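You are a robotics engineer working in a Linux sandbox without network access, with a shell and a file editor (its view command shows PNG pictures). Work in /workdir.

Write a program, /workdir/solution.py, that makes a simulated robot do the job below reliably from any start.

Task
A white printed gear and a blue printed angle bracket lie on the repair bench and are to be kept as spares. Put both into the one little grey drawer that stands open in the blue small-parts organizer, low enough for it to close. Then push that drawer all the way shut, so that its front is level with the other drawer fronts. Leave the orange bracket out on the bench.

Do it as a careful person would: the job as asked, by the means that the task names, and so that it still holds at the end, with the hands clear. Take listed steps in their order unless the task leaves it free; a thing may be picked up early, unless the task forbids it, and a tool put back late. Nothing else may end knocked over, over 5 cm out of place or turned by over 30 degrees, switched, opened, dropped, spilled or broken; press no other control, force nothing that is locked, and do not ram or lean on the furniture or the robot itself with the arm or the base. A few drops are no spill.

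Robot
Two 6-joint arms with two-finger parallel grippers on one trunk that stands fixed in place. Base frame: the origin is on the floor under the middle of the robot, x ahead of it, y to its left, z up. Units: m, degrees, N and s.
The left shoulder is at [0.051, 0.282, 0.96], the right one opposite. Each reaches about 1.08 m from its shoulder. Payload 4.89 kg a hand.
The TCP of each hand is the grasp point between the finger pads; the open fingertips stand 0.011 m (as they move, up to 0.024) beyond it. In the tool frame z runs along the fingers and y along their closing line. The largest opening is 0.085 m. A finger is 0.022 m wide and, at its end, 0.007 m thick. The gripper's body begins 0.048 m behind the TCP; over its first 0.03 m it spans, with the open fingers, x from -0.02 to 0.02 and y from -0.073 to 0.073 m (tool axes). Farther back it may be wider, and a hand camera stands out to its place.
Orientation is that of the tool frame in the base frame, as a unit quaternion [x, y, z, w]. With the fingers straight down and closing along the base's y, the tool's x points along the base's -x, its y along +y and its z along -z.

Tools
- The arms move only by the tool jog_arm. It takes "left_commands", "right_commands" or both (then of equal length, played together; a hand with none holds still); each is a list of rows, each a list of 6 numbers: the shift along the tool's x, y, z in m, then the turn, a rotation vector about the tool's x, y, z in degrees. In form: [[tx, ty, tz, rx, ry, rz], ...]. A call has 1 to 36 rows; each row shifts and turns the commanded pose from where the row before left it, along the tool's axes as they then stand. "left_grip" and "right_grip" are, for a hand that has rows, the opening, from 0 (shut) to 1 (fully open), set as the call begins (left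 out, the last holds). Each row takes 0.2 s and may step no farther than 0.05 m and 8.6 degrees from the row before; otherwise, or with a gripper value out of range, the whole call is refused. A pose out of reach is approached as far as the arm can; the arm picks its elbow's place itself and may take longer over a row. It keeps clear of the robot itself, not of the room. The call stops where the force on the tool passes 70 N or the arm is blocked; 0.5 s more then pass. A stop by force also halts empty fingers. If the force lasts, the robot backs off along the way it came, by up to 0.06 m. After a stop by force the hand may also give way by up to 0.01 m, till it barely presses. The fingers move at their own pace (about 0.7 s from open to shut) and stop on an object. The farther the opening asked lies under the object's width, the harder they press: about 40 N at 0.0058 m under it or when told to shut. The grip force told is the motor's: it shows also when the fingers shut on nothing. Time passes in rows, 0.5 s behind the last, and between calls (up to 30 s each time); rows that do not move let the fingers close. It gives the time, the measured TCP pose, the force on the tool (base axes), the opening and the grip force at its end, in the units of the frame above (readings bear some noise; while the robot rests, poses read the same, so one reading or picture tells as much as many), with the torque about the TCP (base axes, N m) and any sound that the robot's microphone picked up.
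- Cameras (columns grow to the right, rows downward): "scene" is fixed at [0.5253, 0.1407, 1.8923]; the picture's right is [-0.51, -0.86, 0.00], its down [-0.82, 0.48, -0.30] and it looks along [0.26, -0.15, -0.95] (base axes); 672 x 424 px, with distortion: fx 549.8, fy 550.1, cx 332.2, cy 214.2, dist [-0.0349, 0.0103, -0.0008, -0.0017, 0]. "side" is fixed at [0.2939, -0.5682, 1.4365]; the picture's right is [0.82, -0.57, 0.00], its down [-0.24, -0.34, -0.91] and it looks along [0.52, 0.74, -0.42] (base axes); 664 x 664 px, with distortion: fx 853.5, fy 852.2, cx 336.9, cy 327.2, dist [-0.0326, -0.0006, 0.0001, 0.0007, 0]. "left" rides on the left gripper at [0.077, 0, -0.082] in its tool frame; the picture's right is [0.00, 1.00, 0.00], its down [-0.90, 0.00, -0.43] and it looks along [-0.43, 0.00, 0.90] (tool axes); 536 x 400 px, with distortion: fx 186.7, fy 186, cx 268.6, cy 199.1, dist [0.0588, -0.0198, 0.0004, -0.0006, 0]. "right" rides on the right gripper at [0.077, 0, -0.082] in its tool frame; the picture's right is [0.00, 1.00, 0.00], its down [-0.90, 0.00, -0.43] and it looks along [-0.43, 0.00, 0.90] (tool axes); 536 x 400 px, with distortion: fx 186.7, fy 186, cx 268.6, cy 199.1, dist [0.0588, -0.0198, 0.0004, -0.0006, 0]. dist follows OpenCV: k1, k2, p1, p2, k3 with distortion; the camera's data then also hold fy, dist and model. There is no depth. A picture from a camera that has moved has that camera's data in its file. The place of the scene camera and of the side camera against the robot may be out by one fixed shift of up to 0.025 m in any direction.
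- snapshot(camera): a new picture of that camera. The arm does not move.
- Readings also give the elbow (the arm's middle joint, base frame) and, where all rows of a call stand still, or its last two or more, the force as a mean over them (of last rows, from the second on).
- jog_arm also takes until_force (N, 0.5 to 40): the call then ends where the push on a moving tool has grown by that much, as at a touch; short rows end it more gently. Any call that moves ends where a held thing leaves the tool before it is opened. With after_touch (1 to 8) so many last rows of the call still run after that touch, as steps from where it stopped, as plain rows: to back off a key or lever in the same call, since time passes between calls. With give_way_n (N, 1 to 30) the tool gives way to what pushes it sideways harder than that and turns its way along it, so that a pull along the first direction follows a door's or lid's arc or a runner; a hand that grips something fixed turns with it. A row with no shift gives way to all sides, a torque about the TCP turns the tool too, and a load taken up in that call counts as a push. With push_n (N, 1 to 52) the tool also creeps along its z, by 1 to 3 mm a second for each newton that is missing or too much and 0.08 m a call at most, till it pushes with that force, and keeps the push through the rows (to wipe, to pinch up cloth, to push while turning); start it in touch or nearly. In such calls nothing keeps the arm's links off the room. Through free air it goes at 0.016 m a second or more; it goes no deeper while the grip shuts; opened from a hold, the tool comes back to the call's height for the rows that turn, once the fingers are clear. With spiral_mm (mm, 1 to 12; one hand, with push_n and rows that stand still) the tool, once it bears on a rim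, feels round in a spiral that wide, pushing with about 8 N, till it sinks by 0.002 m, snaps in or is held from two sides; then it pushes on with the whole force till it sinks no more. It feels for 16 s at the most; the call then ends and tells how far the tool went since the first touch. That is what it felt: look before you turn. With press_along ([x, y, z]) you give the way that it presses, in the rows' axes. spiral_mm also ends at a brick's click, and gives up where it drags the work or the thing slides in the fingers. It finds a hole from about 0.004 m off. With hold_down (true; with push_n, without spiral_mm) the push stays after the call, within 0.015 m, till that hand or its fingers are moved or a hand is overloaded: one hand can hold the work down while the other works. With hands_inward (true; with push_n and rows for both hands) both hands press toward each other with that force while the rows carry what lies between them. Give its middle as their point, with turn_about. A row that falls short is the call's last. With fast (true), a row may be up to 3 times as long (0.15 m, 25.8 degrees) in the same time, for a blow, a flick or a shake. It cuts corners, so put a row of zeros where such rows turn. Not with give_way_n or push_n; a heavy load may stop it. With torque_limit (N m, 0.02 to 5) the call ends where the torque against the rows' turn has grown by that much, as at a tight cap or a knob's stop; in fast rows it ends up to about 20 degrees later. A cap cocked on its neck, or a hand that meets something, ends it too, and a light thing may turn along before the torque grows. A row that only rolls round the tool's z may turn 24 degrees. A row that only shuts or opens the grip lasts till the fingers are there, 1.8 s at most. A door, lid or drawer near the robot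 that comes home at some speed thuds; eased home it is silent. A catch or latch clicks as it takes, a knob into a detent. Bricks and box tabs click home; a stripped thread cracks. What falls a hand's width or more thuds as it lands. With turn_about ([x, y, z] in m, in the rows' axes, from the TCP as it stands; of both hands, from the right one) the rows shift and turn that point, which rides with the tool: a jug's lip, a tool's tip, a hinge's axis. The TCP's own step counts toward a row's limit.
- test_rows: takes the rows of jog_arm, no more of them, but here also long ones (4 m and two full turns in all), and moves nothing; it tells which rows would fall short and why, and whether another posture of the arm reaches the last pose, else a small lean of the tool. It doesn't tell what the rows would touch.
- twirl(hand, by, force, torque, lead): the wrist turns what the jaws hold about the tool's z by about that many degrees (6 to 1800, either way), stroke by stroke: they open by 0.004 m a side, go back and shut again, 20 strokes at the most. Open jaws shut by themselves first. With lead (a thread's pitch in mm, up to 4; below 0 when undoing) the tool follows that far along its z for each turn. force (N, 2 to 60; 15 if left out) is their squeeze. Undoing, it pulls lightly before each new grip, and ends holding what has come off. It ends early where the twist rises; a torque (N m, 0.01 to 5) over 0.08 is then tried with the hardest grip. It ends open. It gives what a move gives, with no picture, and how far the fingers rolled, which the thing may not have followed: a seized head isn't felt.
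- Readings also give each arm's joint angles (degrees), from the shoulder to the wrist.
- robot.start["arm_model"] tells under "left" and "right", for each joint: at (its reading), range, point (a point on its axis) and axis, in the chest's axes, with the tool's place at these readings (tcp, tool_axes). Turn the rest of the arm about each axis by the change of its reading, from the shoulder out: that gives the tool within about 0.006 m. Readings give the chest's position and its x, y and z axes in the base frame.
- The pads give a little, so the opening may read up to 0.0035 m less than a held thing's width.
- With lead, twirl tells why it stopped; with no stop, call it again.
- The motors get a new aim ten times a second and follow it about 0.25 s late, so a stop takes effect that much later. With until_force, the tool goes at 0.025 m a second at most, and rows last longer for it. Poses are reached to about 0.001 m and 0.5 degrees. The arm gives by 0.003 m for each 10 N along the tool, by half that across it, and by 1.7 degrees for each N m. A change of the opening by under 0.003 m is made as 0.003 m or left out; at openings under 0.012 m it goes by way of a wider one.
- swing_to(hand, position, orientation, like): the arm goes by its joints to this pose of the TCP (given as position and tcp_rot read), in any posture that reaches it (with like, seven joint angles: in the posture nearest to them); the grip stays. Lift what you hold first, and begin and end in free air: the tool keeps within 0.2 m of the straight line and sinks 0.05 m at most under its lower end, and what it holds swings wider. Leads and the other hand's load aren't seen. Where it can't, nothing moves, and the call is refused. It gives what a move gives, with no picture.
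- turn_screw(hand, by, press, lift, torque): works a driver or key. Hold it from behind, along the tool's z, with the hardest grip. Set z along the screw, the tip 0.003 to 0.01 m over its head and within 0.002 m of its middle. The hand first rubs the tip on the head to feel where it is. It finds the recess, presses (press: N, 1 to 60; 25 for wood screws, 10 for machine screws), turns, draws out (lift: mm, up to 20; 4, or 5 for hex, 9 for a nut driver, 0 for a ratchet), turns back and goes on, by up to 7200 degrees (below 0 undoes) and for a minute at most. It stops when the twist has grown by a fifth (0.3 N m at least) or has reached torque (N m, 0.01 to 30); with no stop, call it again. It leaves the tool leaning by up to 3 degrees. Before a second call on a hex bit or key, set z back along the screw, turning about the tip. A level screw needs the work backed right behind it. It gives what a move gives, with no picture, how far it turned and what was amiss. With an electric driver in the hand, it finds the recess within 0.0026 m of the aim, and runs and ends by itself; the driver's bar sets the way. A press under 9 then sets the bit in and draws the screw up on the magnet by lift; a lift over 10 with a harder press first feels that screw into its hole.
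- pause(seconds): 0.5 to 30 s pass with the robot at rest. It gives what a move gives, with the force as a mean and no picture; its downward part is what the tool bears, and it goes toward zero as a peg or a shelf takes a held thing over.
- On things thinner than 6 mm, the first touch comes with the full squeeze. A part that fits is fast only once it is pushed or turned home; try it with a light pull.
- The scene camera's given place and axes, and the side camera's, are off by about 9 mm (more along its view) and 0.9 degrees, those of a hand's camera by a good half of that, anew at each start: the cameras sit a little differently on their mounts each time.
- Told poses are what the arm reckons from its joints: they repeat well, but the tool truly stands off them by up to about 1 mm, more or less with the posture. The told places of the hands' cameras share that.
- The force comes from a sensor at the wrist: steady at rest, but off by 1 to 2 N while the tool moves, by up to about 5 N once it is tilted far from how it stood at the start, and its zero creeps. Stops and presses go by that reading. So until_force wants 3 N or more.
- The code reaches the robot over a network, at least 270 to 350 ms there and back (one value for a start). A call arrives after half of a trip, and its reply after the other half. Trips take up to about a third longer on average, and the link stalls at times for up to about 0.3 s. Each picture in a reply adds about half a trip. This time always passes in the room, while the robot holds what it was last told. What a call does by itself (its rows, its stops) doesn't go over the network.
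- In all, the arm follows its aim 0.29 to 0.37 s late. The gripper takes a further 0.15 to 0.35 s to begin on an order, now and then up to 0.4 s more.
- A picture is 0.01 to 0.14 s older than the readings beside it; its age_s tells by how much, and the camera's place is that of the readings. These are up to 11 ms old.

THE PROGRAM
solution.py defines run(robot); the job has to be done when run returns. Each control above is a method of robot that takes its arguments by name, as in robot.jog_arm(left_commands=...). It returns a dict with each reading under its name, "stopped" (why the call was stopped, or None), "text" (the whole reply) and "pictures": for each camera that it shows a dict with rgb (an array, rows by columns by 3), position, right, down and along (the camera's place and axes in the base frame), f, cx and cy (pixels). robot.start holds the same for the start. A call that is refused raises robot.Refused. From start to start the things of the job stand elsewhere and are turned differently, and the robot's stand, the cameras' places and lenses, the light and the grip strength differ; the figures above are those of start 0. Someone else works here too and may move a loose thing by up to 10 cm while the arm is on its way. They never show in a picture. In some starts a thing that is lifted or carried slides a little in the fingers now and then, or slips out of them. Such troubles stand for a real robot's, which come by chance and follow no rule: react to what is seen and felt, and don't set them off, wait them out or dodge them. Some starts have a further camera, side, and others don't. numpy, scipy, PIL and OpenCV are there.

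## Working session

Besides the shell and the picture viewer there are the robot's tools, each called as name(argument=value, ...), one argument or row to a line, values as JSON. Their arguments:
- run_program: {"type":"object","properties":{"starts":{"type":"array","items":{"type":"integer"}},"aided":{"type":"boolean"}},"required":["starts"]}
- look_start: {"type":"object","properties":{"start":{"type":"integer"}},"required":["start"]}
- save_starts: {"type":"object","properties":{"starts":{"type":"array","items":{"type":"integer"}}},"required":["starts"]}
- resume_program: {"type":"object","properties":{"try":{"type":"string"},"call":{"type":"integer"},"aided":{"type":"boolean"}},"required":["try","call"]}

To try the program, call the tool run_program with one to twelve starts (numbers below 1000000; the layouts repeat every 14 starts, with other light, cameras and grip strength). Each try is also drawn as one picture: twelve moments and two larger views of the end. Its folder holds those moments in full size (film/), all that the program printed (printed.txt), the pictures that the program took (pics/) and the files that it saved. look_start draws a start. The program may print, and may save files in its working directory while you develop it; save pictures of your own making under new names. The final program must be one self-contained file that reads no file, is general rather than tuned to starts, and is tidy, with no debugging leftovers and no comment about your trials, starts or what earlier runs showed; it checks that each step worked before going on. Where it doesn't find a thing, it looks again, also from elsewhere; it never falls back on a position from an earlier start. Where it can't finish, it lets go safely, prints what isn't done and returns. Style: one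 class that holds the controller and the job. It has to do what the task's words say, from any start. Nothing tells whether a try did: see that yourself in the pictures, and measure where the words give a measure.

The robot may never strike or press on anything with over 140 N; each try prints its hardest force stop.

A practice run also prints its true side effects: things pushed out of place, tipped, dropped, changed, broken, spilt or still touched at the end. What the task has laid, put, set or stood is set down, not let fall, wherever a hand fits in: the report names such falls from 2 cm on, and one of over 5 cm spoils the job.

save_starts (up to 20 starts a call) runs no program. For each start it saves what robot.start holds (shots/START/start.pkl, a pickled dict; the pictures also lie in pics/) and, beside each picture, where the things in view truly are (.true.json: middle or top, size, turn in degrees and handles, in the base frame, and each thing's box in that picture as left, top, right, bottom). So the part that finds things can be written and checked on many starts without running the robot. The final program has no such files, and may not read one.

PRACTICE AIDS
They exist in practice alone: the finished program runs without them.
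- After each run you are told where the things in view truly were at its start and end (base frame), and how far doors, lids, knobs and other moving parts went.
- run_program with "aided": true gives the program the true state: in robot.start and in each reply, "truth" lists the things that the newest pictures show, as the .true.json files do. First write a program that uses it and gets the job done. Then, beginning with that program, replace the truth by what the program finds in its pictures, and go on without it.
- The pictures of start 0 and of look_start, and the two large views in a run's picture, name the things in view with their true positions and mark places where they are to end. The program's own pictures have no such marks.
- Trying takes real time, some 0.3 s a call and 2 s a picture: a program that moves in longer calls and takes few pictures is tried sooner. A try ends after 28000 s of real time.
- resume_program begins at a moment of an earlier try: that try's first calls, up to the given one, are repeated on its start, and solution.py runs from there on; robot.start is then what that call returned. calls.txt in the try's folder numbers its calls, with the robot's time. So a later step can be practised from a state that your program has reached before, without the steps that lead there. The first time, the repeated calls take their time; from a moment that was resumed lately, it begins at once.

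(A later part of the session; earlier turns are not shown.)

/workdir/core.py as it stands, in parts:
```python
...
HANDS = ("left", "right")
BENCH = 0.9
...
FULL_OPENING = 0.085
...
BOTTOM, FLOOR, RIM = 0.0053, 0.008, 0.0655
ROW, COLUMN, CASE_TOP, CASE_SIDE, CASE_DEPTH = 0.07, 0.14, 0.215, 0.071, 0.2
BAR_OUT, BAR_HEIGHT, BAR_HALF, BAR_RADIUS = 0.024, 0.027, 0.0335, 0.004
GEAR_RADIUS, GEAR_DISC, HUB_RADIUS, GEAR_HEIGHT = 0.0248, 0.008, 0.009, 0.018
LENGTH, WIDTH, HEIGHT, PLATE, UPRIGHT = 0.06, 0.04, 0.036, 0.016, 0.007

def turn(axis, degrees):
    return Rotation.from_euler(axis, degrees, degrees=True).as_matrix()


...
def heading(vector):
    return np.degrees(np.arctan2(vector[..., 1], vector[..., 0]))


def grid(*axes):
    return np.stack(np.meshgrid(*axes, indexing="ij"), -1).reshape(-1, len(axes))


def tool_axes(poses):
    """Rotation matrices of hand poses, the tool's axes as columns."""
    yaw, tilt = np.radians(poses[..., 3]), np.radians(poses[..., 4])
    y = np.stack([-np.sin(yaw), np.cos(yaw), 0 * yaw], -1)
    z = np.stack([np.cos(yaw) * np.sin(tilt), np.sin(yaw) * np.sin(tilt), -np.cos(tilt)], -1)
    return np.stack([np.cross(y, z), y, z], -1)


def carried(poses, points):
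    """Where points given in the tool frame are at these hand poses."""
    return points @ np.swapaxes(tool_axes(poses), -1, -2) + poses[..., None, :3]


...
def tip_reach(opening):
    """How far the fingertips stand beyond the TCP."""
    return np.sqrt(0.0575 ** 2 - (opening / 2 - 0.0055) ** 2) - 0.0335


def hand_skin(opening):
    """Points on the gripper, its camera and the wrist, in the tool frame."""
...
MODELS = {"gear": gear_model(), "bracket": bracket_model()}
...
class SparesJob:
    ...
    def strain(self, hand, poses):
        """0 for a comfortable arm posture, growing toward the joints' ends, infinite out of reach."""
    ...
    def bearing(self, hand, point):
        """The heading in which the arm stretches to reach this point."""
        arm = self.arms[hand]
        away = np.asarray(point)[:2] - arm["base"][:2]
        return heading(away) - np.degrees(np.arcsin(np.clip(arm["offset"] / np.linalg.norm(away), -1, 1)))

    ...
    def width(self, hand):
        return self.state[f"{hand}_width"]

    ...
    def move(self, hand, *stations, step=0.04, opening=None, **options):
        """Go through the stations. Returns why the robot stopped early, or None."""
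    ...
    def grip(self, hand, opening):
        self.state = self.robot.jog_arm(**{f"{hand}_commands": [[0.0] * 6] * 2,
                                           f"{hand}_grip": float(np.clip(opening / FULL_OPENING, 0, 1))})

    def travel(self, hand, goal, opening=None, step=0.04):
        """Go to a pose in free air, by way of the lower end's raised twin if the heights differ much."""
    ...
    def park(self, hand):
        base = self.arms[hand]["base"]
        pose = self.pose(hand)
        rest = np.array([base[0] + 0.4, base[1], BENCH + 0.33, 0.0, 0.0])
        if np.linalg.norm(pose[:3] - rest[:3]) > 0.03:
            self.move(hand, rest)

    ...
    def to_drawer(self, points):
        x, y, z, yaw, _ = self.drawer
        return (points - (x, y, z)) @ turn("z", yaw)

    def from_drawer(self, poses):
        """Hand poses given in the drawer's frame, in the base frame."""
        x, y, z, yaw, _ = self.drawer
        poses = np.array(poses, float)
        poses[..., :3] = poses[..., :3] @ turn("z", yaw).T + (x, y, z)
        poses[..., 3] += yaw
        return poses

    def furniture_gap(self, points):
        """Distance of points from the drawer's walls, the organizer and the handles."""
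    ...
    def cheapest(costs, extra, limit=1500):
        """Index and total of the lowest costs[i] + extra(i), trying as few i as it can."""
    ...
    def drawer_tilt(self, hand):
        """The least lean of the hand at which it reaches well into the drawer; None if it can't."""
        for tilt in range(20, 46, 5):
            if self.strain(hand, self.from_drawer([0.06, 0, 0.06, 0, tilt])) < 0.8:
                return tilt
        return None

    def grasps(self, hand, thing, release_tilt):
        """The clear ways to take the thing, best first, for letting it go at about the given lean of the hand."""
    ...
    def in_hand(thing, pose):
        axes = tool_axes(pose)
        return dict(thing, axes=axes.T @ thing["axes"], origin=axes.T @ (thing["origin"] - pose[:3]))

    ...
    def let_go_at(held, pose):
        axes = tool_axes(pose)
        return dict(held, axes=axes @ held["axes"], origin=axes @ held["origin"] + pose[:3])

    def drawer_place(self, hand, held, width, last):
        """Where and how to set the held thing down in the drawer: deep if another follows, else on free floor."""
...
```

```bash
cd /workdir; cp core.py aided_core.py; cat > aided_tail.py <<'E'


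import pickle
class Aided(SparesJob):
    log=[]
    def snap(self,cam,tag):
        r=self.robot.snapshot(camera=cam); self.truth=r['truth']
        self.log.append(dict(tag=tag,cam=cam,pic=r['pictures'][cam],truth=r['truth'],state={k:v for k,v in self.state.items() if k not in('pictures','truth','arm_model')}))
    def true_thing(self,name):
        T=[t for t in self.truth if t['name']=='printed '+name]
        if name=='bracket' and len(T)>1:
            T=[t for t in T if np.linalg.norm(np.array(t['centre'])-self.orange)>0.004] or T
        t=T[0]; print('  truth',name,t['centre'],t['yaw'],t['tilt'],t['foot_top_z'])
        return dict(name=name,model=MODELS[name],rest=0,axes=turn('z',t['yaw']),origin=np.array([*t['centre'][:2],0.9]),tilt=t['tilt'],z=t['foot_top_z'][0])
    def viewpoint(self,hand,target,swing,slant,height=0.2):
        o=grid(np.arange(-100,101,10),np.arange(-15,61,5),np.arange(0,36,5)).astype(float)
        o=o[(o[:,1]-o[:,2]>=-15)&(o[:,1]-o[:,2]<=28)]
        poses=np.zeros((len(o),5)); poses[:,3]=self.bearing(hand,target)+o[:,0]; poses[:,4]=o[:,2]
        ahead=np.stack([np.cos(np.radians(poses[:,3])),np.sin(np.radians(poses[:,3]))],1)
        poses[:,:2]=target[:2]-ahead*height*np.tan(np.radians(o[:,1:2])); poses[:,2]=BENCH+height
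        poses[:,:3]-=tool_axes(poses)@np.array([0.077,0,-0.082])
        cost=((o[:,0]-swing)/30)**2+((o[:,1]-slant)/10)**2+(o[:,2]/15)**2+self.strain(hand,poses)
        skin=hand_skin(FULL_OPENING)
        i,_=self.cheapest(cost,lambda i:0 if self.furniture_gap(carried(poses[i],skin)).min()>0.025 else np.inf)
        return None if i is None else poses[i]
    def reachable(self,hand,pose):
        pose=np.array(pose,float)
        for _ in range(40):
            if self.strain(hand,pose)<1.5: break
            if pose[4]<30: pose[4]+=2.5
            away=pose[:2]-self.arms[hand]['base'][:2]; pose[:2]-=0.008*away/np.linalg.norm(away)
        return pose
    def say(self,hand,what,stop=None):
        s=self.state; print(f"  [{s['time_s']}] {what}: stop={stop} w={s[hand+'_width']} gf={s[hand+'_grasp_force']} F={s[hand+'_wrist_force']} pose={self.pose(hand).round(4).tolist()}",[l for l in s['text'].split('\n') if 'sound' in l or 'heard' in l])
    def run(self):
        self.truth=self.robot.start['truth']
        d=[t for t in self.truth if t['name']=='spare drawer'][0]; ax=-np.array(d['axis']); ax/=np.linalg.norm(ax)
        self.drawer=np.array([*(np.array(d['handles'][0])+ax*0.024)[:2],0.9,heading(ax),0.13])
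        B=[t for t in self.truth if t['name']=='printed bracket']; self.orange=np.array(B[-1]['centre']) if len(B)>1 else np.zeros(3)
        hand=min(HANDS,key=lambda h:np.linalg.norm(self.arms[h]['base'][:2]-self.drawer[:2]))
        self.park([h for h in HANDS if h!=hand][0])
        for p in [(-0.07,0,0.2,0,20),(-0.05,-0.07,0.14,40,20),(-0.05,0.07,0.14,-40,20),(-0.08,0,0.14,0,0)]:
            self.say(hand,'look',self.travel(hand,self.reachable(hand,self.from_drawer(p)))); self.snap(hand,'drawer')
        tilt=self.drawer_tilt(hand)
        for name in ('gear','bracket'):
          for attempt in range(3):
            self.snap('scene','find'); self.truth=self.truth+self.robot.start['truth']
            if name=='bracket': self.truth=[t for t in self.truth if t['name']=='printed bracket' and np.linalg.norm(np.array(t['centre'])-self.orange)>0.004]
            th=self.true_thing(name)
            for swing,slant in ((0,25),(-70,15),(70,15),(0,-12)):
                p=self.viewpoint(hand,th['origin'],swing,slant)
                stop=self.travel(hand,p,opening=FULL_OPENING); self.snap(hand,name)
                if stop: self.say(hand,'look',stop)
                try: th=self.true_thing(name)
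                except IndexError: print('not in view')
            if abs(th['tilt'])>10 or th['z']<0.85 or self.to_drawer(th['origin'])[0]>0 and abs(self.to_drawer(th['origin'])[1])<0.06: print('ODD POSE'); self.snap('side','odd'); break
            G=self.grasps(hand,th,tilt)
            if not G: print('NO GRASP'); break
            g=G[0]
            self.travel(hand,g['above']); self.snap(hand,name+' above'); th2=self.true_thing(name)
            if np.linalg.norm(th2['origin']-th['origin'])>0.003: print('MOVED'); continue
            near=g['pose']+(g['above']-g['pose'])*0.12
            self.move(hand,near,opening=g['opening'],step=0.015)
            self.say(hand,'down',self.move(hand,g['pose'],step=0.003,until_force=4)); print('  aim',g['pose'].round(4))
            self.grip(hand,0); self.say(hand,'grip')
            held=self.in_hand(th,self.pose(hand))
            p=self.drawer_place(hand,held,g['width'],name=='bracket'); print('  place',p['info'],p['pose'].round(4))
            stop=self.move(hand,g['above'],step=0.02); self.say(hand,'lift',stop); self.snap(hand,name+' held')
            try: self.true_thing(name)
            except IndexError: pass
            if stop or self.width(hand)<0.003: print('LOST'); continue
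            before=p['above'].copy(); before[:2]-=0.08*turn('z',self.drawer[3])[:2,0]; before[2]=max(before[2],g['above'][2])
            stop=self.move(hand,before,p['above'],step=0.03); self.say(hand,'carry',stop); self.snap(hand,name+' held')
            try: self.true_thing(name)
            except IndexError: pass
            if stop or self.width(hand)<0.003:
                print('LOST'); self.move(hand,self.pose(hand)+(*(-0.03*turn('z',self.drawer[3])[:2,0]),0.02,0,0)); continue
            near=p['pose']+(p['above']-p['pose'])*0.12
            self.say(hand,'in',self.move(hand,near,step=0.005,until_force=5))
            self.say(hand,'touch',self.move(hand,p['pose']-(0,0,0.004,0,0),step=0.0015,until_force=3))
            self.grip(hand,p['opening']); self.say(hand,'open')
            self.say(hand,'out',self.move(hand,p['above'],step=0.015))
            self.travel(hand,self.reachable(hand,self.from_drawer((0.03,0,0.15,0,15))),opening=FULL_OPENING); self.snap(hand,'inside')
            try: self.stowed[name]=self.true_thing(name)
            except IndexError: print('not seen'); self.stowed[name]=self.let_go_at(held,p['pose'])
            self.travel(hand,self.reachable(hand,self.from_drawer((-0.05,0,0.14,0,15))))
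            break
        def push_pose(x,tilt):
            lean=np.radians(tilt); z=np.array([np.sin(lean),0,-np.cos(lean)]); up=np.array([np.cos(lean),0,np.sin(lean)])
            tcp=np.array([x-BAR_OUT,0,BAR_HEIGHT])-(BAR_RADIUS+0.011)*up-(tip_reach(0)-0.006)*z
            return self.from_drawer([*tcp,0,tilt])
        tilt=next(t for t in (30,35,40,45) if self.strain(hand,push_pose(0.14,t))<1.0 or t==45); print('push tilt',tilt,self.strain(hand,push_pose(0.14,tilt)))
        self.travel(hand,push_pose(-0.02,tilt)+(0,0,0.08,0,0),opening=0)
        self.say(hand,'down',self.move(hand,push_pose(-0.02,tilt),step=0.02))
        for x in (0.05,0.11):
            self.say(hand,'push',self.move(hand,push_pose(x,tilt),step=0.005,until_force=15))
        self.say(hand,'push',self.move(hand,push_pose(0.14,tilt),step=0.002,until_force=8)); print('  aim',push_pose(0.13,tilt).round(4))
        self.move(hand,push_pose(0.07,tilt),push_pose(0.03,tilt)+(0,0,0.06,0,0),step=0.02)
        self.travel(hand,self.reachable(hand,self.from_drawer((0.0,0,0.15,0,15))),opening=FULL_OPENING); self.snap(hand,'shut')

def run(robot):
    j=Aided(robot); j.log=[]
    try: j.run()
    finally: pickle.dump(j.log,open('log.pkl','wb'))
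E
cat aided_core.py aided_tail.py > solution.py
```

```text
(no output)
```

run_program(
  starts=[0],
  aided=true,
)

```text
start 0: the program ran to its end; ended at 130 s after 67 calls; force stops 0; side effects: none; picture: runs/003_start0/film.png
truly, at the start (base frame, m): printed gear middle [0.77, 0.097, 0.909], turned 107.0 degrees; spare compartment top [0.984, 0.196, 0.908], turned -90.0 degrees; printed bracket middle [0.761, -0.164, 0.92], turned -175.0 degrees; spare drawer middle [0.997, 0.196, 0.925], slid to 0.13 (shut 0.0, open 0.16); printed bracket middle [0.7, -0.1, 0.918], turned 180.0 degrees; new brass nozzle middle [0.69, -0.14, 0.904], turned 180.0 degrees; wire brush middle [0.693, -0.283, 0.918], turned 178.0 degrees; pliers middle [0.718, 0.342, 0.908], turned -20.0 degrees; worn brass nozzle middle [0.8, -0.22, 0.974], turned -90.0 degrees
truly, at the end (base frame, m): printed gear middle [1.119, 0.196, 0.917], turned 120.0 degrees; printed bracket middle [1.064, 0.212, 0.926], turned -90.0 degrees; spare drawer middle [1.127, 0.196, 0.925], slid to -0.0 (shut 0.0, open 0.16); desiccant canister middle [1.085, 0.171, 1.001], turned 3.0 degrees; desiccant canister middle [1.092, 0.221, 1.001], turned 75.0 degrees; spring drawer middle [1.127, 0.196, 1.065], slid to 0.0 (shut 0.0, open 0.16); desiccant drawer middle [1.127, 0.196, 0.995], slid to 0.0 (shut 0.0, open 0.16); bed spring middle [1.136, 0.239, 1.058], turned 47.0 degrees; pulley drawer middle [1.127, 0.332, 1.065], slid to 0.0 (shut 0.0, open 0.16); board drawer middle [1.127, 0.332, 0.995], slid to 0.0 (shut 0.0, open 0.16); pliers middle [0.718, 0.342, 0.908], turned -20.0 degrees; saver drawer middle [1.127, 0.332, 0.925], slid to 0.0 (shut 0.0, open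 0.16); bearing drawer middle [1.127, 0.468, 1.065], slid to 0.0 (shut 0.0, open 0.16); thumbwheel drawer middle [1.127, 0.468, 0.995], slid to 0.0 (shut 0.0, open 0.16); gear drawer middle [1.127, 0.468, 0.925], slid to 0.0 (shut 0.0, open 0.16); printed bracket middle [0.7, -0.1, 0.918], turned 180.0 degrees
truly, parts that move: spare drawer slides from 0 (shut) to 160 (open) mm: 130 at the start, -0 to 130 on the way, -0 at the end; spring drawer slides from 0 (shut) to 160 (open) mm: 0 at the start, 0 to 0 on the way, 0 at the end; desiccant drawer slides from 0 (shut) to 160 (open) mm: 0 at the start, 0 to 0 on the way, 0 at the end; pulley drawer slides from 0 (shut) to 160 (open) mm: 0 at the start, 0 to 0 on the way, 0 at the end; board drawer slides from 0 (shut) to 160 (open) mm: 0 at the start, 0 to 0 on the way, 0 at the end; saver drawer slides from 0 (shut) to 160 (open) mm: 0 at the start, 0 to 0 on the way, 0 at the end; bearing drawer slides from 0 (shut) to 160 (open) mm: 0 at the start, 0 to 0 on the way, 0 at the end; thumbwheel drawer slides from 0 (shut) to 160 (open) mm: 0 at the start, 0 to 0 on the way, 0 at the end

  truth bracket [0.761, -0.164, 0.92] -175.0 3 [0.9, 0.939]
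  truth bracket [0.761, -0.164, 0.92] -175.0 3 [0.9, 0.939]
  truth bracket [0.761, -0.164, 0.92] -175.0 3 [0.9, 0.939]
  truth bracket [0.761, -0.164, 0.92] -175.0 3 [0.9, 0.939]
  truth bracket [0.761, -0.164, 0.92] -175.0 3 [0.9, 0.939]
  truth bracket [0.761, -0.164, 0.92] -175.0 3 [0.9, 0.939]
  [83.8] down: stop=None w=0.0255 gf=0.1 F=[0.5, -0.5, 0.7] pose=[0.735, -0.1683, 0.9443, -85.0967, 14.7937] []
  aim [  0.7348  -0.1682   0.9445 -85.      15.    ]
  [85.8] grip: stop=None w=0.0081 gf=39.8 F=[1.0, -0.4, 3.1] pose=[0.7352, -0.1684, 0.9454, -85.1425, 14.8952] []
  place (array([ 0.034,  0.016,  0.   , 15.   ,  0.   ]), np.float32(0.0109), np.float64(0.0), np.float64(0.0)) [ 0.9361  0.1859  0.9534  0.     15.    ]
  [88.3] lift: stop=None w=0.0081 gf=40.1 F=[0.6, -0.5, 0.1] pose=[0.7343, -0.1602, 1.0304, -85.2078, 15.1958] []
  truth bracket [0.76, -0.156, 1.004] -175.0 1 [0.986, 1.023]
  [93.2] carry: stop=None w=0.0081 gf=40.4 F=[-0.4, -0.5, 0.2] pose=[0.9338, 0.1877, 1.0247, 0.1136, 15.0605] []
  truth bracket [0.932, 0.214, 0.999] -90.0 1 [0.98, 1.017]
  [97.5] in: stop=None w=0.0081 gf=39.7 F=[-0.6, -1.0, 0.7] pose=[0.9358, 0.1865, 0.9619, 0.1136, 15.0605] []
  [100.5] touch: stop=stopped in row 10 (left hand): the force on the tool changed by as much as was asked; the commanded pose now lies on the row's line, as far along as the tool got w=0.0081 gf=39.8 F=[-0.6, -1.4, 1.6] pose=[0.9364, 0.1855, 0.9526, 0.1136, 15.0605] []
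  [102.2] open: stop=None w=0.0166 gf=0.1 F=[-0.2, -1.2, 0.8] pose=[0.9364, 0.1855, 0.9527, 0.1136, 15.0605] []
  [104.5] out: stop=None w=0.0166 gf=0.1 F=[-0.6, -0.7, -0.1] pose=[0.936, 0.1856, 1.025, 0.1136, 15.0605] []
  truth bracket [0.935, 0.212, 0.926] -90.0 0 [0.908, 0.944]
push tilt 30 1.703491592216742e-06
  [112.8] down: stop=None w=0.0 gf=31.7 F=[-1.0, -1.3, 1.3] pose=[0.8339, 0.1959, 0.9343, 0.251, 30.0179] []
  [117.0] push: stop=None w=0.0 gf=32.1 F=[-0.6, -1.7, 0.6] pose=[0.9048, 0.1968, 0.9355, -0.2216, 29.7963] []
  [120.6] push: stop=None w=0.0 gf=32.1 F=[-0.9, -1.4, 0.5] pose=[0.9637, 0.1954, 0.9353, 0.302, 30.2686] []
  [124.4] push: stop=stopped in row 14 (left hand): the force on the tool changed by as much as was asked; the commanded pose now lies on the row's line, as far along as the tool got w=0.0 gf=31.5 F=[-1.0, -1.1, 0.4] pose=[0.9855, 0.1951, 0.9334, -0.1926, 29.4344] ['heard: thud']
  aim [ 0.9841  0.196   0.9349  0.     30.    ]
```

View /workdir/runs/003_start0/film.png

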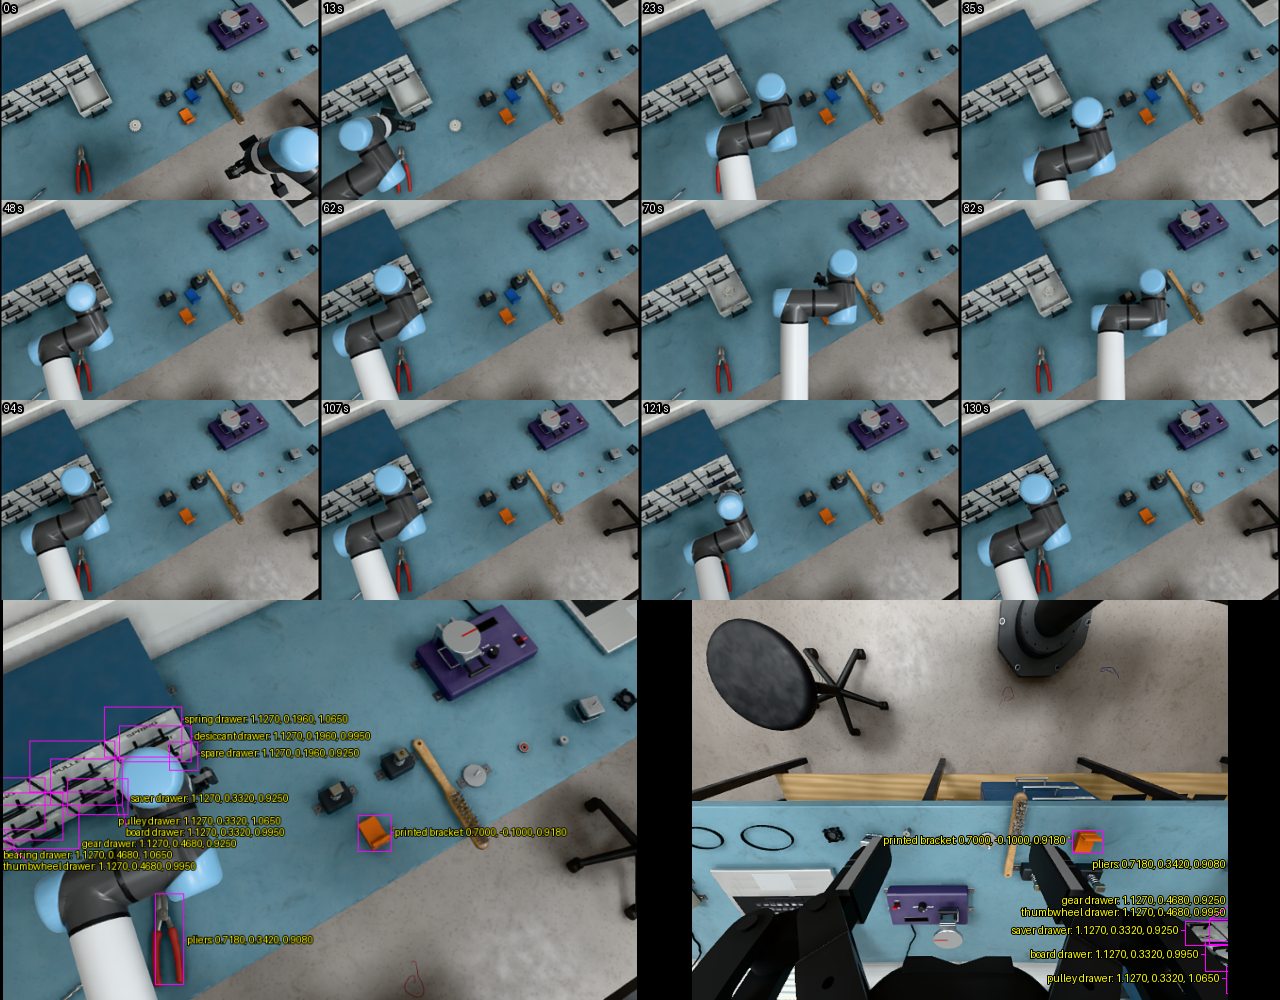

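```bash
cd /workdir; head -32 runs/003_start0/printed.txt | cut -c1-250 | grep -v truth
sed -i 's/LENGTH, WIDTH, HEIGHT, PLATE, UPRIGHT = 0.06, 0.04, 0.036, 0.016, 0.007/LENGTH, WIDTH, HEIGHT, PLATE, UPRIGHT = 0.06, 0.04, 0.036, 0.016, 0.008/; s/0.07, 0.14, 0.215/0.07, 0.136, 0.215/' core.py aided_core.py
python3 - <<'E'
s=open('aided_tail.py').read()
s=s.replace("import pickle\n","import pickle,builtins\nOUT=[]\ndef print(*a): OUT.append(' '.join(map(str,a)))\n")
s=s.replace("    finally: pickle.dump(j.log,open('log.pkl','wb'))","    finally: pickle.dump(j.log,open('log.pkl','wb')); open('out.txt','w').write('\\n'.join(OUT)); builtins.print([l for l in OUT if l[:4] in ('LOST','MOVE','ODD ','NO G')])")
s=s.replace("step=0.002,until_force=8","step=0.001,until_force=6").replace("for x in (0.05,0.11)","for x in (0.122,)")
open('aided_tail.py','w').write(s)
E
cat aided_core.py aided_tail.py > solution.py
```

```text
  [6.0] look: stop=None w=0.0851 gf=0.0 F=[0.2, -0.6, 0.5] pose=[0.8293, 0.1965, 1.1001, 0.2258, 19.8101] []
  [8.9] look: stop=None w=0.0851 gf=0.0 F=[-0.4, -0.4, 0.1] pose=[0.8505, 0.1262, 1.0395, 39.8772, 20.067] []
  [12.8] look: stop=None w=0.0851 gf=0.0 F=[0.3, -0.9, 1.0] pose=[0.8499, 0.266, 1.0406, -40.0148, 20.185] []
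  [15.8] look: stop=None w=0.0851 gf=0.2 F=[0.1, 0.5, 0.3] pose=[0.8191, 0.1956, 1.0396, -0.1146, 0.0] []
  [39.6] down: stop=None w=0.0359 gf=0.1 F=[-0.3, -0.4, 0.6] pose=[0.7673, 0.0977, 0.934, -12.7054, 9.847] []
  aim [  0.7673   0.0976   0.9346 -13.      10.    ]
  [41.6] grip: stop=None w=0.0181 gf=39.8 F=[0.1, -0.1, 2.9] pose=[0.7673, 0.0978, 0.9353, -13.2914, 9.9828] []
  place (array([ 0.094,  0.   ,  0.   , 25.   ,  0.   ]), np.float32(0.0135), np.float64(15.0), np.float64(0.0062)) [ 0.9832  0.1962  0.9478  0.     25.    ]
  [44.5] lift: stop=None w=0.0181 gf=39.8 F=[-0.2, -0.2, -0.3] pose=[0.7625, 0.0981, 1.0296, -12.7715, 9.6691] []
  [47.8] carry: stop=None w=0.0181 gf=40.4 F=[-0.2, -1.0, 0.3] pose=[0.943, 0.1963, 1.0196, -0.2486, 25.2939] []
  [52.5] in: stop=None w=0.0181 gf=39.7 F=[-0.1, -1.5, 0.5] pose=[0.978, 0.1964, 0.9558, 0.273, 24.8221] []
  [55.4] touch: stop=stopped in row 10 (left hand): the force on the tool changed by as much as was asked; the commanded pose now lies on the row's line, as far along as the tool got w=0.0181 gf=40.0 F=[-0.2, -1.1, 0.4] pose=[0.983, 0.1963, 0.9476, 0
  [57.4] open: stop=None w=0.0278 gf=0.1 F=[-0.3, -1.5, 0.9] pose=[0.983, 0.1962, 0.9478, 0.2237, 25.1818] []
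  [59.7] out: stop=None w=0.0278 gf=0.0 F=[-0.3, -1.3, 0.0] pose=[0.9436, 0.1958, 1.0193, 0.2237, 25.1818] []
  [83.8] down: stop=None w=0.0255 gf=0.1 F=[0.5, -0.5, 0.7] pose=[0.735, -0.1683, 0.9443, -85.0967, 14.7937] []
  aim [  0.7348  -0.1682   0.9445 -85.      15.    ]
  [85.8] grip: stop=None w=0.0081 gf=39.8 F=[1.0, -0.4, 3.1] pose=[0.7352, -0.1684, 0.9454, -85.1425, 14.8952] []
```

run_program(
  starts=[1,2,3,4,6,7,13],
  aided=true,
)

```text
start 1: the program ran to its end; ended at 168 s after 82 calls; force stops 0; side effects: none; picture: runs/004_start1/film.png
truly, at the start (base frame, m): printed gear middle [-0.014, 0.67, 0.909], turned 66.0 degrees; spare compartment top [0.004, 0.984, 0.908], turned 0.0 degrees; printed bracket middle [0.276, 0.68, 0.918], turned -151.0 degrees; spare drawer middle [0.004, 0.997, 0.925], slid to 0.13 (shut 0.0, open 0.16); wire brush middle [0.483, 0.693, 0.918], turned -92.0 degrees; worn brass nozzle middle [0.42, 0.8, 0.974], turned 0.0 degrees; new brass nozzle middle [0.34, 0.69, 0.904], turned -90.0 degrees; ball bearing middle [0.68, 0.7, 0.903], turned -90.0 degrees; belt pulley middle [0.76, 0.67, 0.908], turned -90.0 degrees; printed bracket middle [0.189, 0.7, 0.918], turned -90.0 degrees
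truly, at the end (base frame, m): printed gear middle [0.004, 1.117, 0.917], turned 0.0 degrees; printed bracket middle [0.019, 1.062, 0.926], turned 180.0 degrees; spare drawer middle [0.004, 1.127, 0.925], slid to -0.0 (shut 0.0, open 0.16); desiccant canister middle [0.028, 1.085, 1.001], turned 93.0 degrees; desiccant canister middle [-0.021, 1.092, 1.001], turned 165.0 degrees; spring drawer middle [0.004, 1.127, 1.065], slid to 0.0 (shut 0.0, open 0.16); desiccant drawer middle [0.004, 1.127, 0.995], slid to 0.0 (shut 0.0, open 0.16); belt pulley middle [-0.103, 1.11, 1.057], turned 106.0 degrees; control board middle [-0.132, 1.08, 0.984], turned -3.0 degrees; pulley drawer middle [-0.132, 1.127, 1.065], slid to 0.0 (shut 0.0, open 0.16); board drawer middle [-0.132, 1.127, 0.995], slid to 0.0 (shut 0.0, open 0.16); pliers middle [-0.142, 0.718, 0.908], turned 70.0 degrees; saver drawer middle [-0.132, 1.127, 0.925], slid to 0.0 (shut 0.0, open 0.16); control board middle [-0.132, 1.148, 0.984], turned -2.0 degrees; printed bracket middle [0.189, 0.7, 0.918], turned -90.0 degrees; bearing drawer middle [-0.268, 1.127, 1.065], slid to 0.0 (shut 0.0, open 0.16)
truly, parts that move: spare drawer slides from 0 (shut) to 160 (open) mm: 130 at the start, -0 to 130 on the way, -0 at the end; spring drawer slides from 0 (shut) to 160 (open) mm: 0 at the start, 0 to 0 on the way, 0 at the end; desiccant drawer slides from 0 (shut) to 160 (open) mm: 0 at the start, 0 to 0 on the way, 0 at the end; pulley drawer slides from 0 (shut) to 160 (open) mm: 0 at the start, 0 to 0 on the way, 0 at the end; board drawer slides from 0 (shut) to 160 (open) mm: 0 at the start, 0 to 0 on the way, 0 at the end; saver drawer slides from 0 (shut) to 160 (open) mm: 0 at the start, 0 to 0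 on the way, 0 at the end; bearing drawer slides from 0 (shut) to 160 (open) mm: 0 at the start, 0 to 0 on the way, 0 at the end; thumbwheel drawer slides from 0 (shut) to 160 (open) mm: 0 at the start, 0 to 0 on the way, 0 at the end
['LOST']

start 2: the program ran to its end; ended at 131 s after 66 calls; force stops 0; side effects: none; picture: runs/004_start2/film.png
truly, at the start (base frame, m): printed gear middle [0.722, -0.112, 0.909], turned 156.0 degrees; spare compartment top [0.984, -0.054, 0.908], turned -90.0 degrees; printed bracket middle [0.627, -0.329, 0.918], turned 41.0 degrees; spare drawer middle [0.997, -0.054, 0.925], slid to 0.13 (shut 0.0, open 0.16); new brass nozzle middle [0.69, -0.39, 0.904], turned 180.0 degrees; printed bracket middle [0.7, -0.435, 0.918], turned 180.0 degrees
truly, at the end (base frame, m): printed gear middle [1.12, -0.053, 0.917], turned 136.0 degrees; spare compartment top [1.114, -0.054, 0.908], turned -90.0 degrees; printed bracket middle [1.069, -0.044, 0.928], turned 93.0 degrees; spare drawer middle [1.127, -0.054, 0.925], slid to -0.0 (shut 0.0, open 0.16); desiccant canister middle [1.085, -0.079, 1.001], turned 3.0 degrees; desiccant canister middle [1.092, -0.029, 1.001], turned 75.0 degrees; spring drawer middle [1.127, -0.054, 1.065], slid to 0.0 (shut 0.0, open 0.16); desiccant drawer middle [1.127, -0.054, 0.995], slid to 0.0 (shut 0.0, open 0.16); pulley drawer middle [1.127, 0.082, 1.065], slid to 0.0 (shut 0.0, open 0.16); board drawer middle [1.127, 0.082, 0.995], slid to 0.0 (shut 0.0, open 0.16); pliers middle [0.718, 0.092, 0.908], turned -20.0 degrees; saver drawer middle [1.127, 0.082, 0.925], slid to 0.0 (shut 0.0, open 0.16); bearing drawer middle [1.127, 0.218, 1.065], slid to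 0.0 (shut 0.0, open 0.16); thumbwheel drawer middle [1.127, 0.218, 0.995], slid to 0.0 (shut 0.0, open 0.16); gear drawer middle [1.127, 0.218, 0.925], slid to 0.0 (shut 0.0, open 0.16); cross screwdriver middle [0.7, 0.35, 0.915], turned -75.0 degrees
truly, parts that move: spare drawer slides from 0 (shut) to 160 (open) mm: 130 at the start, -0 to 130 on the way, -0 at the end; spring drawer slides from 0 (shut) to 160 (open) mm: 0 at the start, 0 to 0 on the way, 0 at the end; desiccant drawer slides from 0 (shut) to 160 (open) mm: 0 at the start, 0 to 0 on the way, 0 at the end; pulley drawer slides from 0 (shut) to 160 (open) mm: 0 at the start, 0 to 0 on the way, 0 at the end; board drawer slides from 0 (shut) to 160 (open) mm: 0 at the start, 0 to 0 on the way, 0 at the end; saver drawer slides from 0 (shut) to 160 (open) mm: 0 at the start, 0 to 0 on the way, 0 at the end; bearing drawer slides from 0 (shut) to 160 (open) mm: 0 at the start, 0 to 0 on the way, 0 at the end; thumbwheel drawer slides from 0 (shut) to 160 (open) mm: 0 at the start, 0 to 0 on the way, 0 at the end
[]

start 3: the program crashed; ended at 116 s after 65 calls; force stops 0; side effects: blue bracket is still touched; printed gear was let fall 3 cm into its place; picture: runs/004_start3/film.png
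truly, at the start (base frame, m): printed gear middle [0.701, -0.198, 0.909], turned -38.0 degrees; spare compartment top [1.034, -0.054, 0.908], turned -90.0 degrees; printed bracket middle [0.803, -0.193, 0.918], turned -121.0 degrees; spare drawer middle [1.047, -0.054, 0.925], slid to 0.13 (shut 0.0, open 0.16); pliers middle [0.768, 0.093, 0.908], turned -20.0 degrees; printed bracket middle [0.75, -0.434, 0.918], turned -180.0 degrees
truly, at the end (base frame, m): printed gear middle [1.018, -0.048, 0.917], turned -32.0 degrees; spare compartment top [1.034, -0.054, 0.908], turned -90.0 degrees; printed bracket middle [0.803, -0.193, 0.918], turned -121.0 degrees; spare drawer middle [1.047, -0.054, 0.925], slid to 0.13 (shut 0.0, open 0.16); new brass nozzle middle [0.74, -0.39, 0.904], turned -180.0 degrees; printed bracket middle [0.75, -0.434, 0.918], turned -180.0 degrees; hot end drawer middle [0.886, -0.37, 0.731], slid to 0.0 (shut 0.0, open 0.37); pliers middle [0.768, 0.093, 0.908], turned -20.0 degrees; wire brush middle [0.743, -0.533, 0.918], turned 178.0 degrees; limit switch drawer middle [0.886, -0.37, 0.627], slid to 0.0 (shut 0.0, open 0.37); desiccant canister middle [1.135, -0.078, 1.001], turned 3.0 degrees; desiccant canister middle [1.142, -0.029, 1.001], turned 75.0 degrees; desiccant drawer middle [1.177, -0.054, 0.995], slid to 0.0 (shut 0.0, open 0.16); cross screwdriver middle [0.75, 0.35, 0.915], turned -75.0 degrees; spring drawer middle [1.177, -0.054, 1.065], slid to 0.0 (shut 0.0, open 0.16)
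truly, parts that move: spare drawer slides from 0 (shut) to 160 (open) mm: 130 at the start, 130 to 130 on the way, 130 at the end; spring drawer slides from 0 (shut) to 160 (open) mm: 0 at the start, 0 to 0 on the way, 0 at the end; desiccant drawer slides from 0 (shut) to 160 (open) mm: 0 at the start, 0 to 0 on the way, 0 at the end; pulley drawer slides from 0 (shut) to 160 (open) mm: 0 at the start, 0 to 0 on the way, 0 at the end; board drawer slides from 0 (shut) to 160 (open) mm: 0 at the start, 0 to 0 on the way, 0 at the end; saver drawer slides from 0 (shut) to 160 (open) mm: 0 at the start, 0 to 0 on the way, 0 at the end; bearing drawer slides from 0 (shut) to 160 (open) mm: 0 at the start, 0 to 0 on the way, 0 at the end; thumbwheel drawer slides from 0 (shut) to 160 (open) mm: 0 at the start, 0 to 0 on the way, 0 at the end
['LOST']
Traceback (most recent call last):
  File "solution.py", line 526, in run
    try: j.run()
         ~~~~~^^
  File "solution.py", line 490, in run
    p=self.drawer_place(hand,held,g['width'],name=='bracket'); print('  place',p['info'],p['pose'].round(4))
                                                                               ~^^^^^^^^
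TypeError: 'NoneType' object is not subscriptable

start 4: the program crashed; ended at 91 s after 48 calls; force stops 0; side effects: blue bracket is still touched; picture: runs/004_start4/film.png
truly, at the start (base frame, m): printed gear middle [0.603, 0.037, 0.909], turned 14.0 degrees; spare compartment top [0.934, 0.146, 0.908], turned -90.0 degrees; printed bracket middle [0.698, 0.0, 0.918], turned 69.0 degrees; spare drawer middle [0.947, 0.146, 0.925], slid to 0.13 (shut 0.0, open 0.16); printed bracket middle [0.62, -0.1, 0.918], turned 180.0 degrees; pliers middle [0.668, 0.292, 0.908], turned -20.0 degrees; wire brush middle [0.643, -0.333, 0.918], turned 178.0 degrees; cross screwdriver middle [0.65, 0.55, 0.915], turned -75.0 degrees
truly, at the end (base frame, m): printed gear middle [0.918, 0.151, 0.917], turned 26.0 degrees; spare compartment top [0.934, 0.146, 0.908], turned -90.0 degrees; printed bracket middle [0.698, 0.0, 0.918], turned 68.0 degrees; spare drawer middle [0.947, 0.146, 0.925], slid to 0.1298 (shut 0.0, open 0.16); printed bracket middle [0.62, -0.1, 0.918], turned 180.0 degrees; new brass nozzle middle [0.64, -0.19, 0.904], turned 180.0 degrees; pliers middle [0.668, 0.292, 0.908], turned -20.0 degrees; worn brass nozzle middle [0.75, -0.27, 0.974], turned -90.0 degrees; hot end drawer middle [0.786, -0.17, 0.731], slid to 0.0 (shut 0.0, open 0.37); desiccant canister middle [1.035, 0.121, 1.001], turned 3.0 degrees; wire brush middle [0.643, -0.333, 0.918], turned 178.0 degrees; desiccant canister middle [1.042, 0.171, 1.001], turned 75.0 degrees; limit switch drawer middle [0.786, -0.17, 0.627], slid to 0.0 (shut 0.0, open 0.37); desiccant drawer middle [1.077, 0.146, 0.995], slid to 0.0 (shut 0.0, open 0.16); desiccant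 canister middle [1.085, 0.12, 1.001], turned 76.0 degrees; ball bearing middle [0.65, -0.53, 0.903], turned 180.0 degrees
truly, parts that move: spare drawer slides from 0 (shut) to 160 (open) mm: 130 at the start, 129.8 to 130 on the way, 129.8 at the end; spring drawer slides from 0 (shut) to 160 (open) mm: 0 at the start, 0 to 0 on the way, 0 at the end; desiccant drawer slides from 0 (shut) to 160 (open) mm: 0 at the start, 0 to 0 on the way, 0 at the end; pulley drawer slides from 0 (shut) to 160 (open) mm: 0 at the start, 0 to 0 on the way, 0 at the end; board drawer slides from 0 (shut) to 160 (open) mm: 0 at the start, 0 to 0 on the way, 0 at the end; saver drawer slides from 0 (shut) to 160 (open) mm: 0 at the start, 0 to 0 on the way, 0 at the end; bearing drawer slides from 0 (shut) to 160 (open) mm: 0 at the start, 0 to 0 on the way, 0 at the end; hot end drawer slides from 0 (shut) to 370 (open) mm: 0 at the start, 0 to 0 on the way, 0 at the end
[]
Traceback (most recent call last):
  File "solution.py", line 526, in run
    try: j.run()
         ~~~~~^^
  File "solution.py", line 490, in run
    p=self.drawer_place(hand,held,g['width'],name=='bracket'); print('  place',p['info'],p['pose'].round(4))
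                                                                               ~^^^^^^^^
TypeError: 'NoneType' object is not subscriptable

start 6: the program ran to its end; ended at 132 s after 67 calls; force stops 0; side effects: none; picture: runs/004_start6/film.png
truly, at the start (base frame, m): printed gear middle [0.833, 0.243, 0.909], turned 92.0 degrees; spare compartment top [1.084, 0.296, 0.908], turned -90.0 degrees; printed bracket middle [0.8, -0.149, 0.918], turned 173.0 degrees; spare drawer middle [1.097, 0.296, 0.925], slid to 0.13 (shut 0.0, open 0.16)
truly, at the end (base frame, m): printed gear middle [1.207, 0.296, 0.917], turned 90.0 degrees; printed bracket middle [1.146, 0.31, 0.926], turned -91.0 degrees; spare drawer middle [1.219, 0.296, 0.925], slid to 0.0085 (shut 0.0, open 0.16); desiccant canister middle [1.185, 0.271, 1.001], turned 3.0 degrees; desiccant canister middle [1.192, 0.321, 1.001], turned 75.0 degrees; spring drawer middle [1.227, 0.296, 1.065], slid to 0.0 (shut 0.0, open 0.16); desiccant drawer middle [1.227, 0.296, 0.995], slid to 0.0 (shut 0.0, open 0.16); desiccant canister middle [1.235, 0.27, 1.001], turned 76.0 degrees; pulley drawer middle [1.227, 0.432, 1.065], slid to 0.0 (shut 0.0, open 0.16); board drawer middle [1.227, 0.432, 0.995], slid to 0.0 (shut 0.0, open 0.16); pliers middle [0.818, 0.442, 0.908], turned -20.0 degrees; saver drawer middle [1.227, 0.432, 0.925], slid to 0.0 (shut 0.0, open 0.16); bearing drawer middle [1.227, 0.568, 1.065], slid to 0.0 (shut 0.0, open 0.16); thumbwheel drawer middle [1.227, 0.568, 0.995], slid to 0.0 (shut 0.0, open 0.16); gear drawer middle [1.227, 0.568, 0.925], slid to 0.0 (shut 0.0, open 0.16); printed gear middle [1.244, 0.595, 0.917], turned -111.0 degrees
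truly, parts that move: spare drawer slides from 0 (shut) to 160 (open) mm: 130 at the start, 8.5 to 132.1 on the way, 8.5 at the end; spring drawer slides from 0 (shut) to 160 (open) mm: 0 at the start, 0 to 0 on the way, 0 at the end; desiccant drawer slides from 0 (shut) to 160 (open) mm: 0 at the start, 0 to 0 on the way, 0 at the end; pulley drawer slides from 0 (shut) to 160 (open) mm: 0 at the start, 0 to 0 on the way, 0 at the end; board drawer slides from 0 (shut) to 160 (open) mm: 0 at the start, 0 to 0 on the way, 0 at the end; saver drawer slides from 0 (shut) to 160 (open) mm: 0 at the start, 0 to 0 on the way, 0 at the end; bearing drawer slides from 0 (shut) to 160 (open) mm: 0 at the start, 0 to 0 on the way, 0 at the end; thumbwheel drawer slides from 0 (shut) to 160 (open) mm: 0 at the start, 0 to 0 on the way, 0 at the end
[]

start 7: the program crashed; ended at 85 s after 49 calls; force stops 0; side effects: blue bracket is still touched; picture: runs/004_start7/film.png
truly, at the start (base frame, m): printed gear middle [0.765, 0.002, 0.909], turned 166.0 degrees; spare compartment top [1.034, -0.054, 0.908], turned -90.0 degrees; printed bracket middle [0.677, -0.371, 0.918], turned -157.0 degrees; spare drawer middle [1.047, -0.054, 0.925], slid to 0.13 (shut 0.0, open 0.16); printed bracket middle [0.678, -0.3, 0.918], turned 180.0 degrees
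truly, at the end (base frame, m): printed gear middle [1.008, -0.049, 0.917], turned 160.0 degrees; spare compartment top [1.034, -0.054, 0.908], turned -90.0 degrees; printed bracket middle [0.677, -0.371, 0.918], turned -157.0 degrees; spare drawer middle [1.047, -0.054, 0.925], slid to 0.13 (shut 0.0, open 0.16); printed bracket middle [0.678, -0.3, 0.918], turned 180.0 degrees; new brass nozzle middle [0.74, -0.39, 0.904], turned 180.0 degrees; wire brush middle [0.743, -0.533, 0.918], turned 178.0 degrees; hot end drawer middle [0.886, -0.37, 0.731], slid to 0.0 (shut 0.0, open 0.37); ball bearing middle [0.75, -0.73, 0.903], turned 180.0 degrees; limit switch drawer middle [0.886, -0.37, 0.627], slid to 0.0 (shut 0.0, open 0.37); cross screwdriver middle [0.75, 0.35, 0.915], turned -75.0 degrees; belt pulley middle [0.72, -0.81, 0.908], turned 180.0 degrees
truly, parts that move: spare drawer slides from 0 (shut) to 160 (open) mm: 130 at the start, 130 to 130 on the way, 130 at the end; spring drawer slides from 0 (shut) to 160 (open) mm: 0 at the start, 0 to 0 on the way, 0 at the end; desiccant drawer slides from 0 (shut) to 160 (open) mm: 0 at the start, 0 to 0 on the way, 0 at the end; pulley drawer slides from 0 (shut) to 160 (open) mm: 0 at the start, 0 to 0 on the way, 0 at the end; board drawer slides from 0 (shut) to 160 (open) mm: 0 at the start, 0 to 0 on the way, 0 at the end; saver drawer slides from 0 (shut) to 160 (open) mm: 0 at the start, 0 to 0 on the way, 0 at the end; bearing drawer slides from 0 (shut) to 160 (open) mm: 0 at the start, 0 to 0 on the way, 0 at the end; thumbwheel drawer slides from 0 (shut) to 160 (open) mm: 0 at the start, 0 to 0 on the way, 0 at the end
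[]
Traceback (most recent call last):
  File "solution.py", line 526, in run
    try: j.run()
         ~~~~~^^
  File "solution.py", line 490, in run
    p=self.drawer_place(hand,held,g['width'],name=='bracket'); print('  place',p['info'],p['pose'].round(4))
                                                                               ~^^^^^^^^
TypeError: 'NoneType' object is not subscriptable

start 13: the program ran to its end; ended at 134 s after 66 calls; force stops 0; side effects: none; picture: runs/004_start13/film.png
truly, at the start (base frame, m): printed gear middle [0.525, 0.568, 0.909], turned 158.0 degrees; spare compartment top [0.663, 0.728, 0.908], turned -45.0 degrees; printed bracket middle [0.494, 0.449, 0.918], turned 46.0 degrees; spare drawer middle [0.673, 0.738, 0.925], slid to 0.13 (shut 0.0, open 0.16); pliers middle [0.372, 0.644, 0.908], turned 25.0 degrees; printed bracket middle [0.607, 0.325, 0.918], turned -135.0 degrees
truly, at the end (base frame, m): printed gear middle [0.759, 0.825, 0.917], turned 164.0 degrees; printed bracket middle [0.732, 0.773, 0.926], turned 135.0 degrees; spare drawer middle [0.765, 0.83, 0.925], slid to -0.0 (shut 0.0, open 0.16); desiccant canister middle [0.752, 0.782, 1.001], turned 48.0 degrees; desiccant canister middle [0.722, 0.823, 1.001], turned 120.0 degrees; spring drawer middle [0.765, 0.83, 1.065], slid to 0.0 (shut 0.0, open 0.16); desiccant drawer middle [0.765, 0.83, 0.995], slid to 0.0 (shut 0.0, open 0.16); pulley drawer middle [0.668, 0.926, 1.065], slid to 0.0 (shut 0.0, open 0.16); board drawer middle [0.668, 0.926, 0.995], slid to 0.0 (shut 0.0, open 0.16); pliers middle [0.372, 0.644, 0.908], turned 25.0 degrees; saver drawer middle [0.668, 0.926, 0.925], slid to 0.0 (shut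 0.0, open 0.16); control board middle [0.683, 0.94, 0.984], turned -47.0 degrees; bearing drawer middle [0.572, 1.022, 1.065], slid to 0.0 (shut 0.0, open 0.16); thumbwheel drawer middle [0.572, 1.022, 0.995], slid to 0.0 (shut 0.0, open 0.16); printed bracket middle [0.607, 0.325, 0.918], turned -135.0 degrees; gear drawer middle [0.572, 1.022, 0.925], slid to 0.0 (shut 0.0, open 0.16)
truly, parts that move: spare drawer slides from 0 (shut) to 160 (open) mm: 130 at the start, -0 to 130 on the way, -0 at the end; spring drawer slides from 0 (shut) to 160 (open) mm: 0 at the start, 0 to 0 on the way, 0 at the end; desiccant drawer slides from 0 (shut) to 160 (open) mm: 0 at the start, 0 to 0 on the way, 0 at the end; pulley drawer slides from 0 (shut) to 160 (open) mm: 0 at the start, 0 to 0 on the way, 0 at the end; board drawer slides from 0 (shut) to 160 (open) mm: 0 at the start, 0 to 0 on the way, 0 at the end; saver drawer slides from 0 (shut) to 160 (open) mm: 0 at the start, 0 to 0 on the way, 0 at the end; bearing drawer slides from 0 (shut) to 160 (open) mm: 0 at the start, 0 to 0 on the way, 0 at the end; hot end drawer slides from 0 (shut) to 370 (open) mm: 0 at the start, 0 to 0 on the way, 0 at the end
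[]
```

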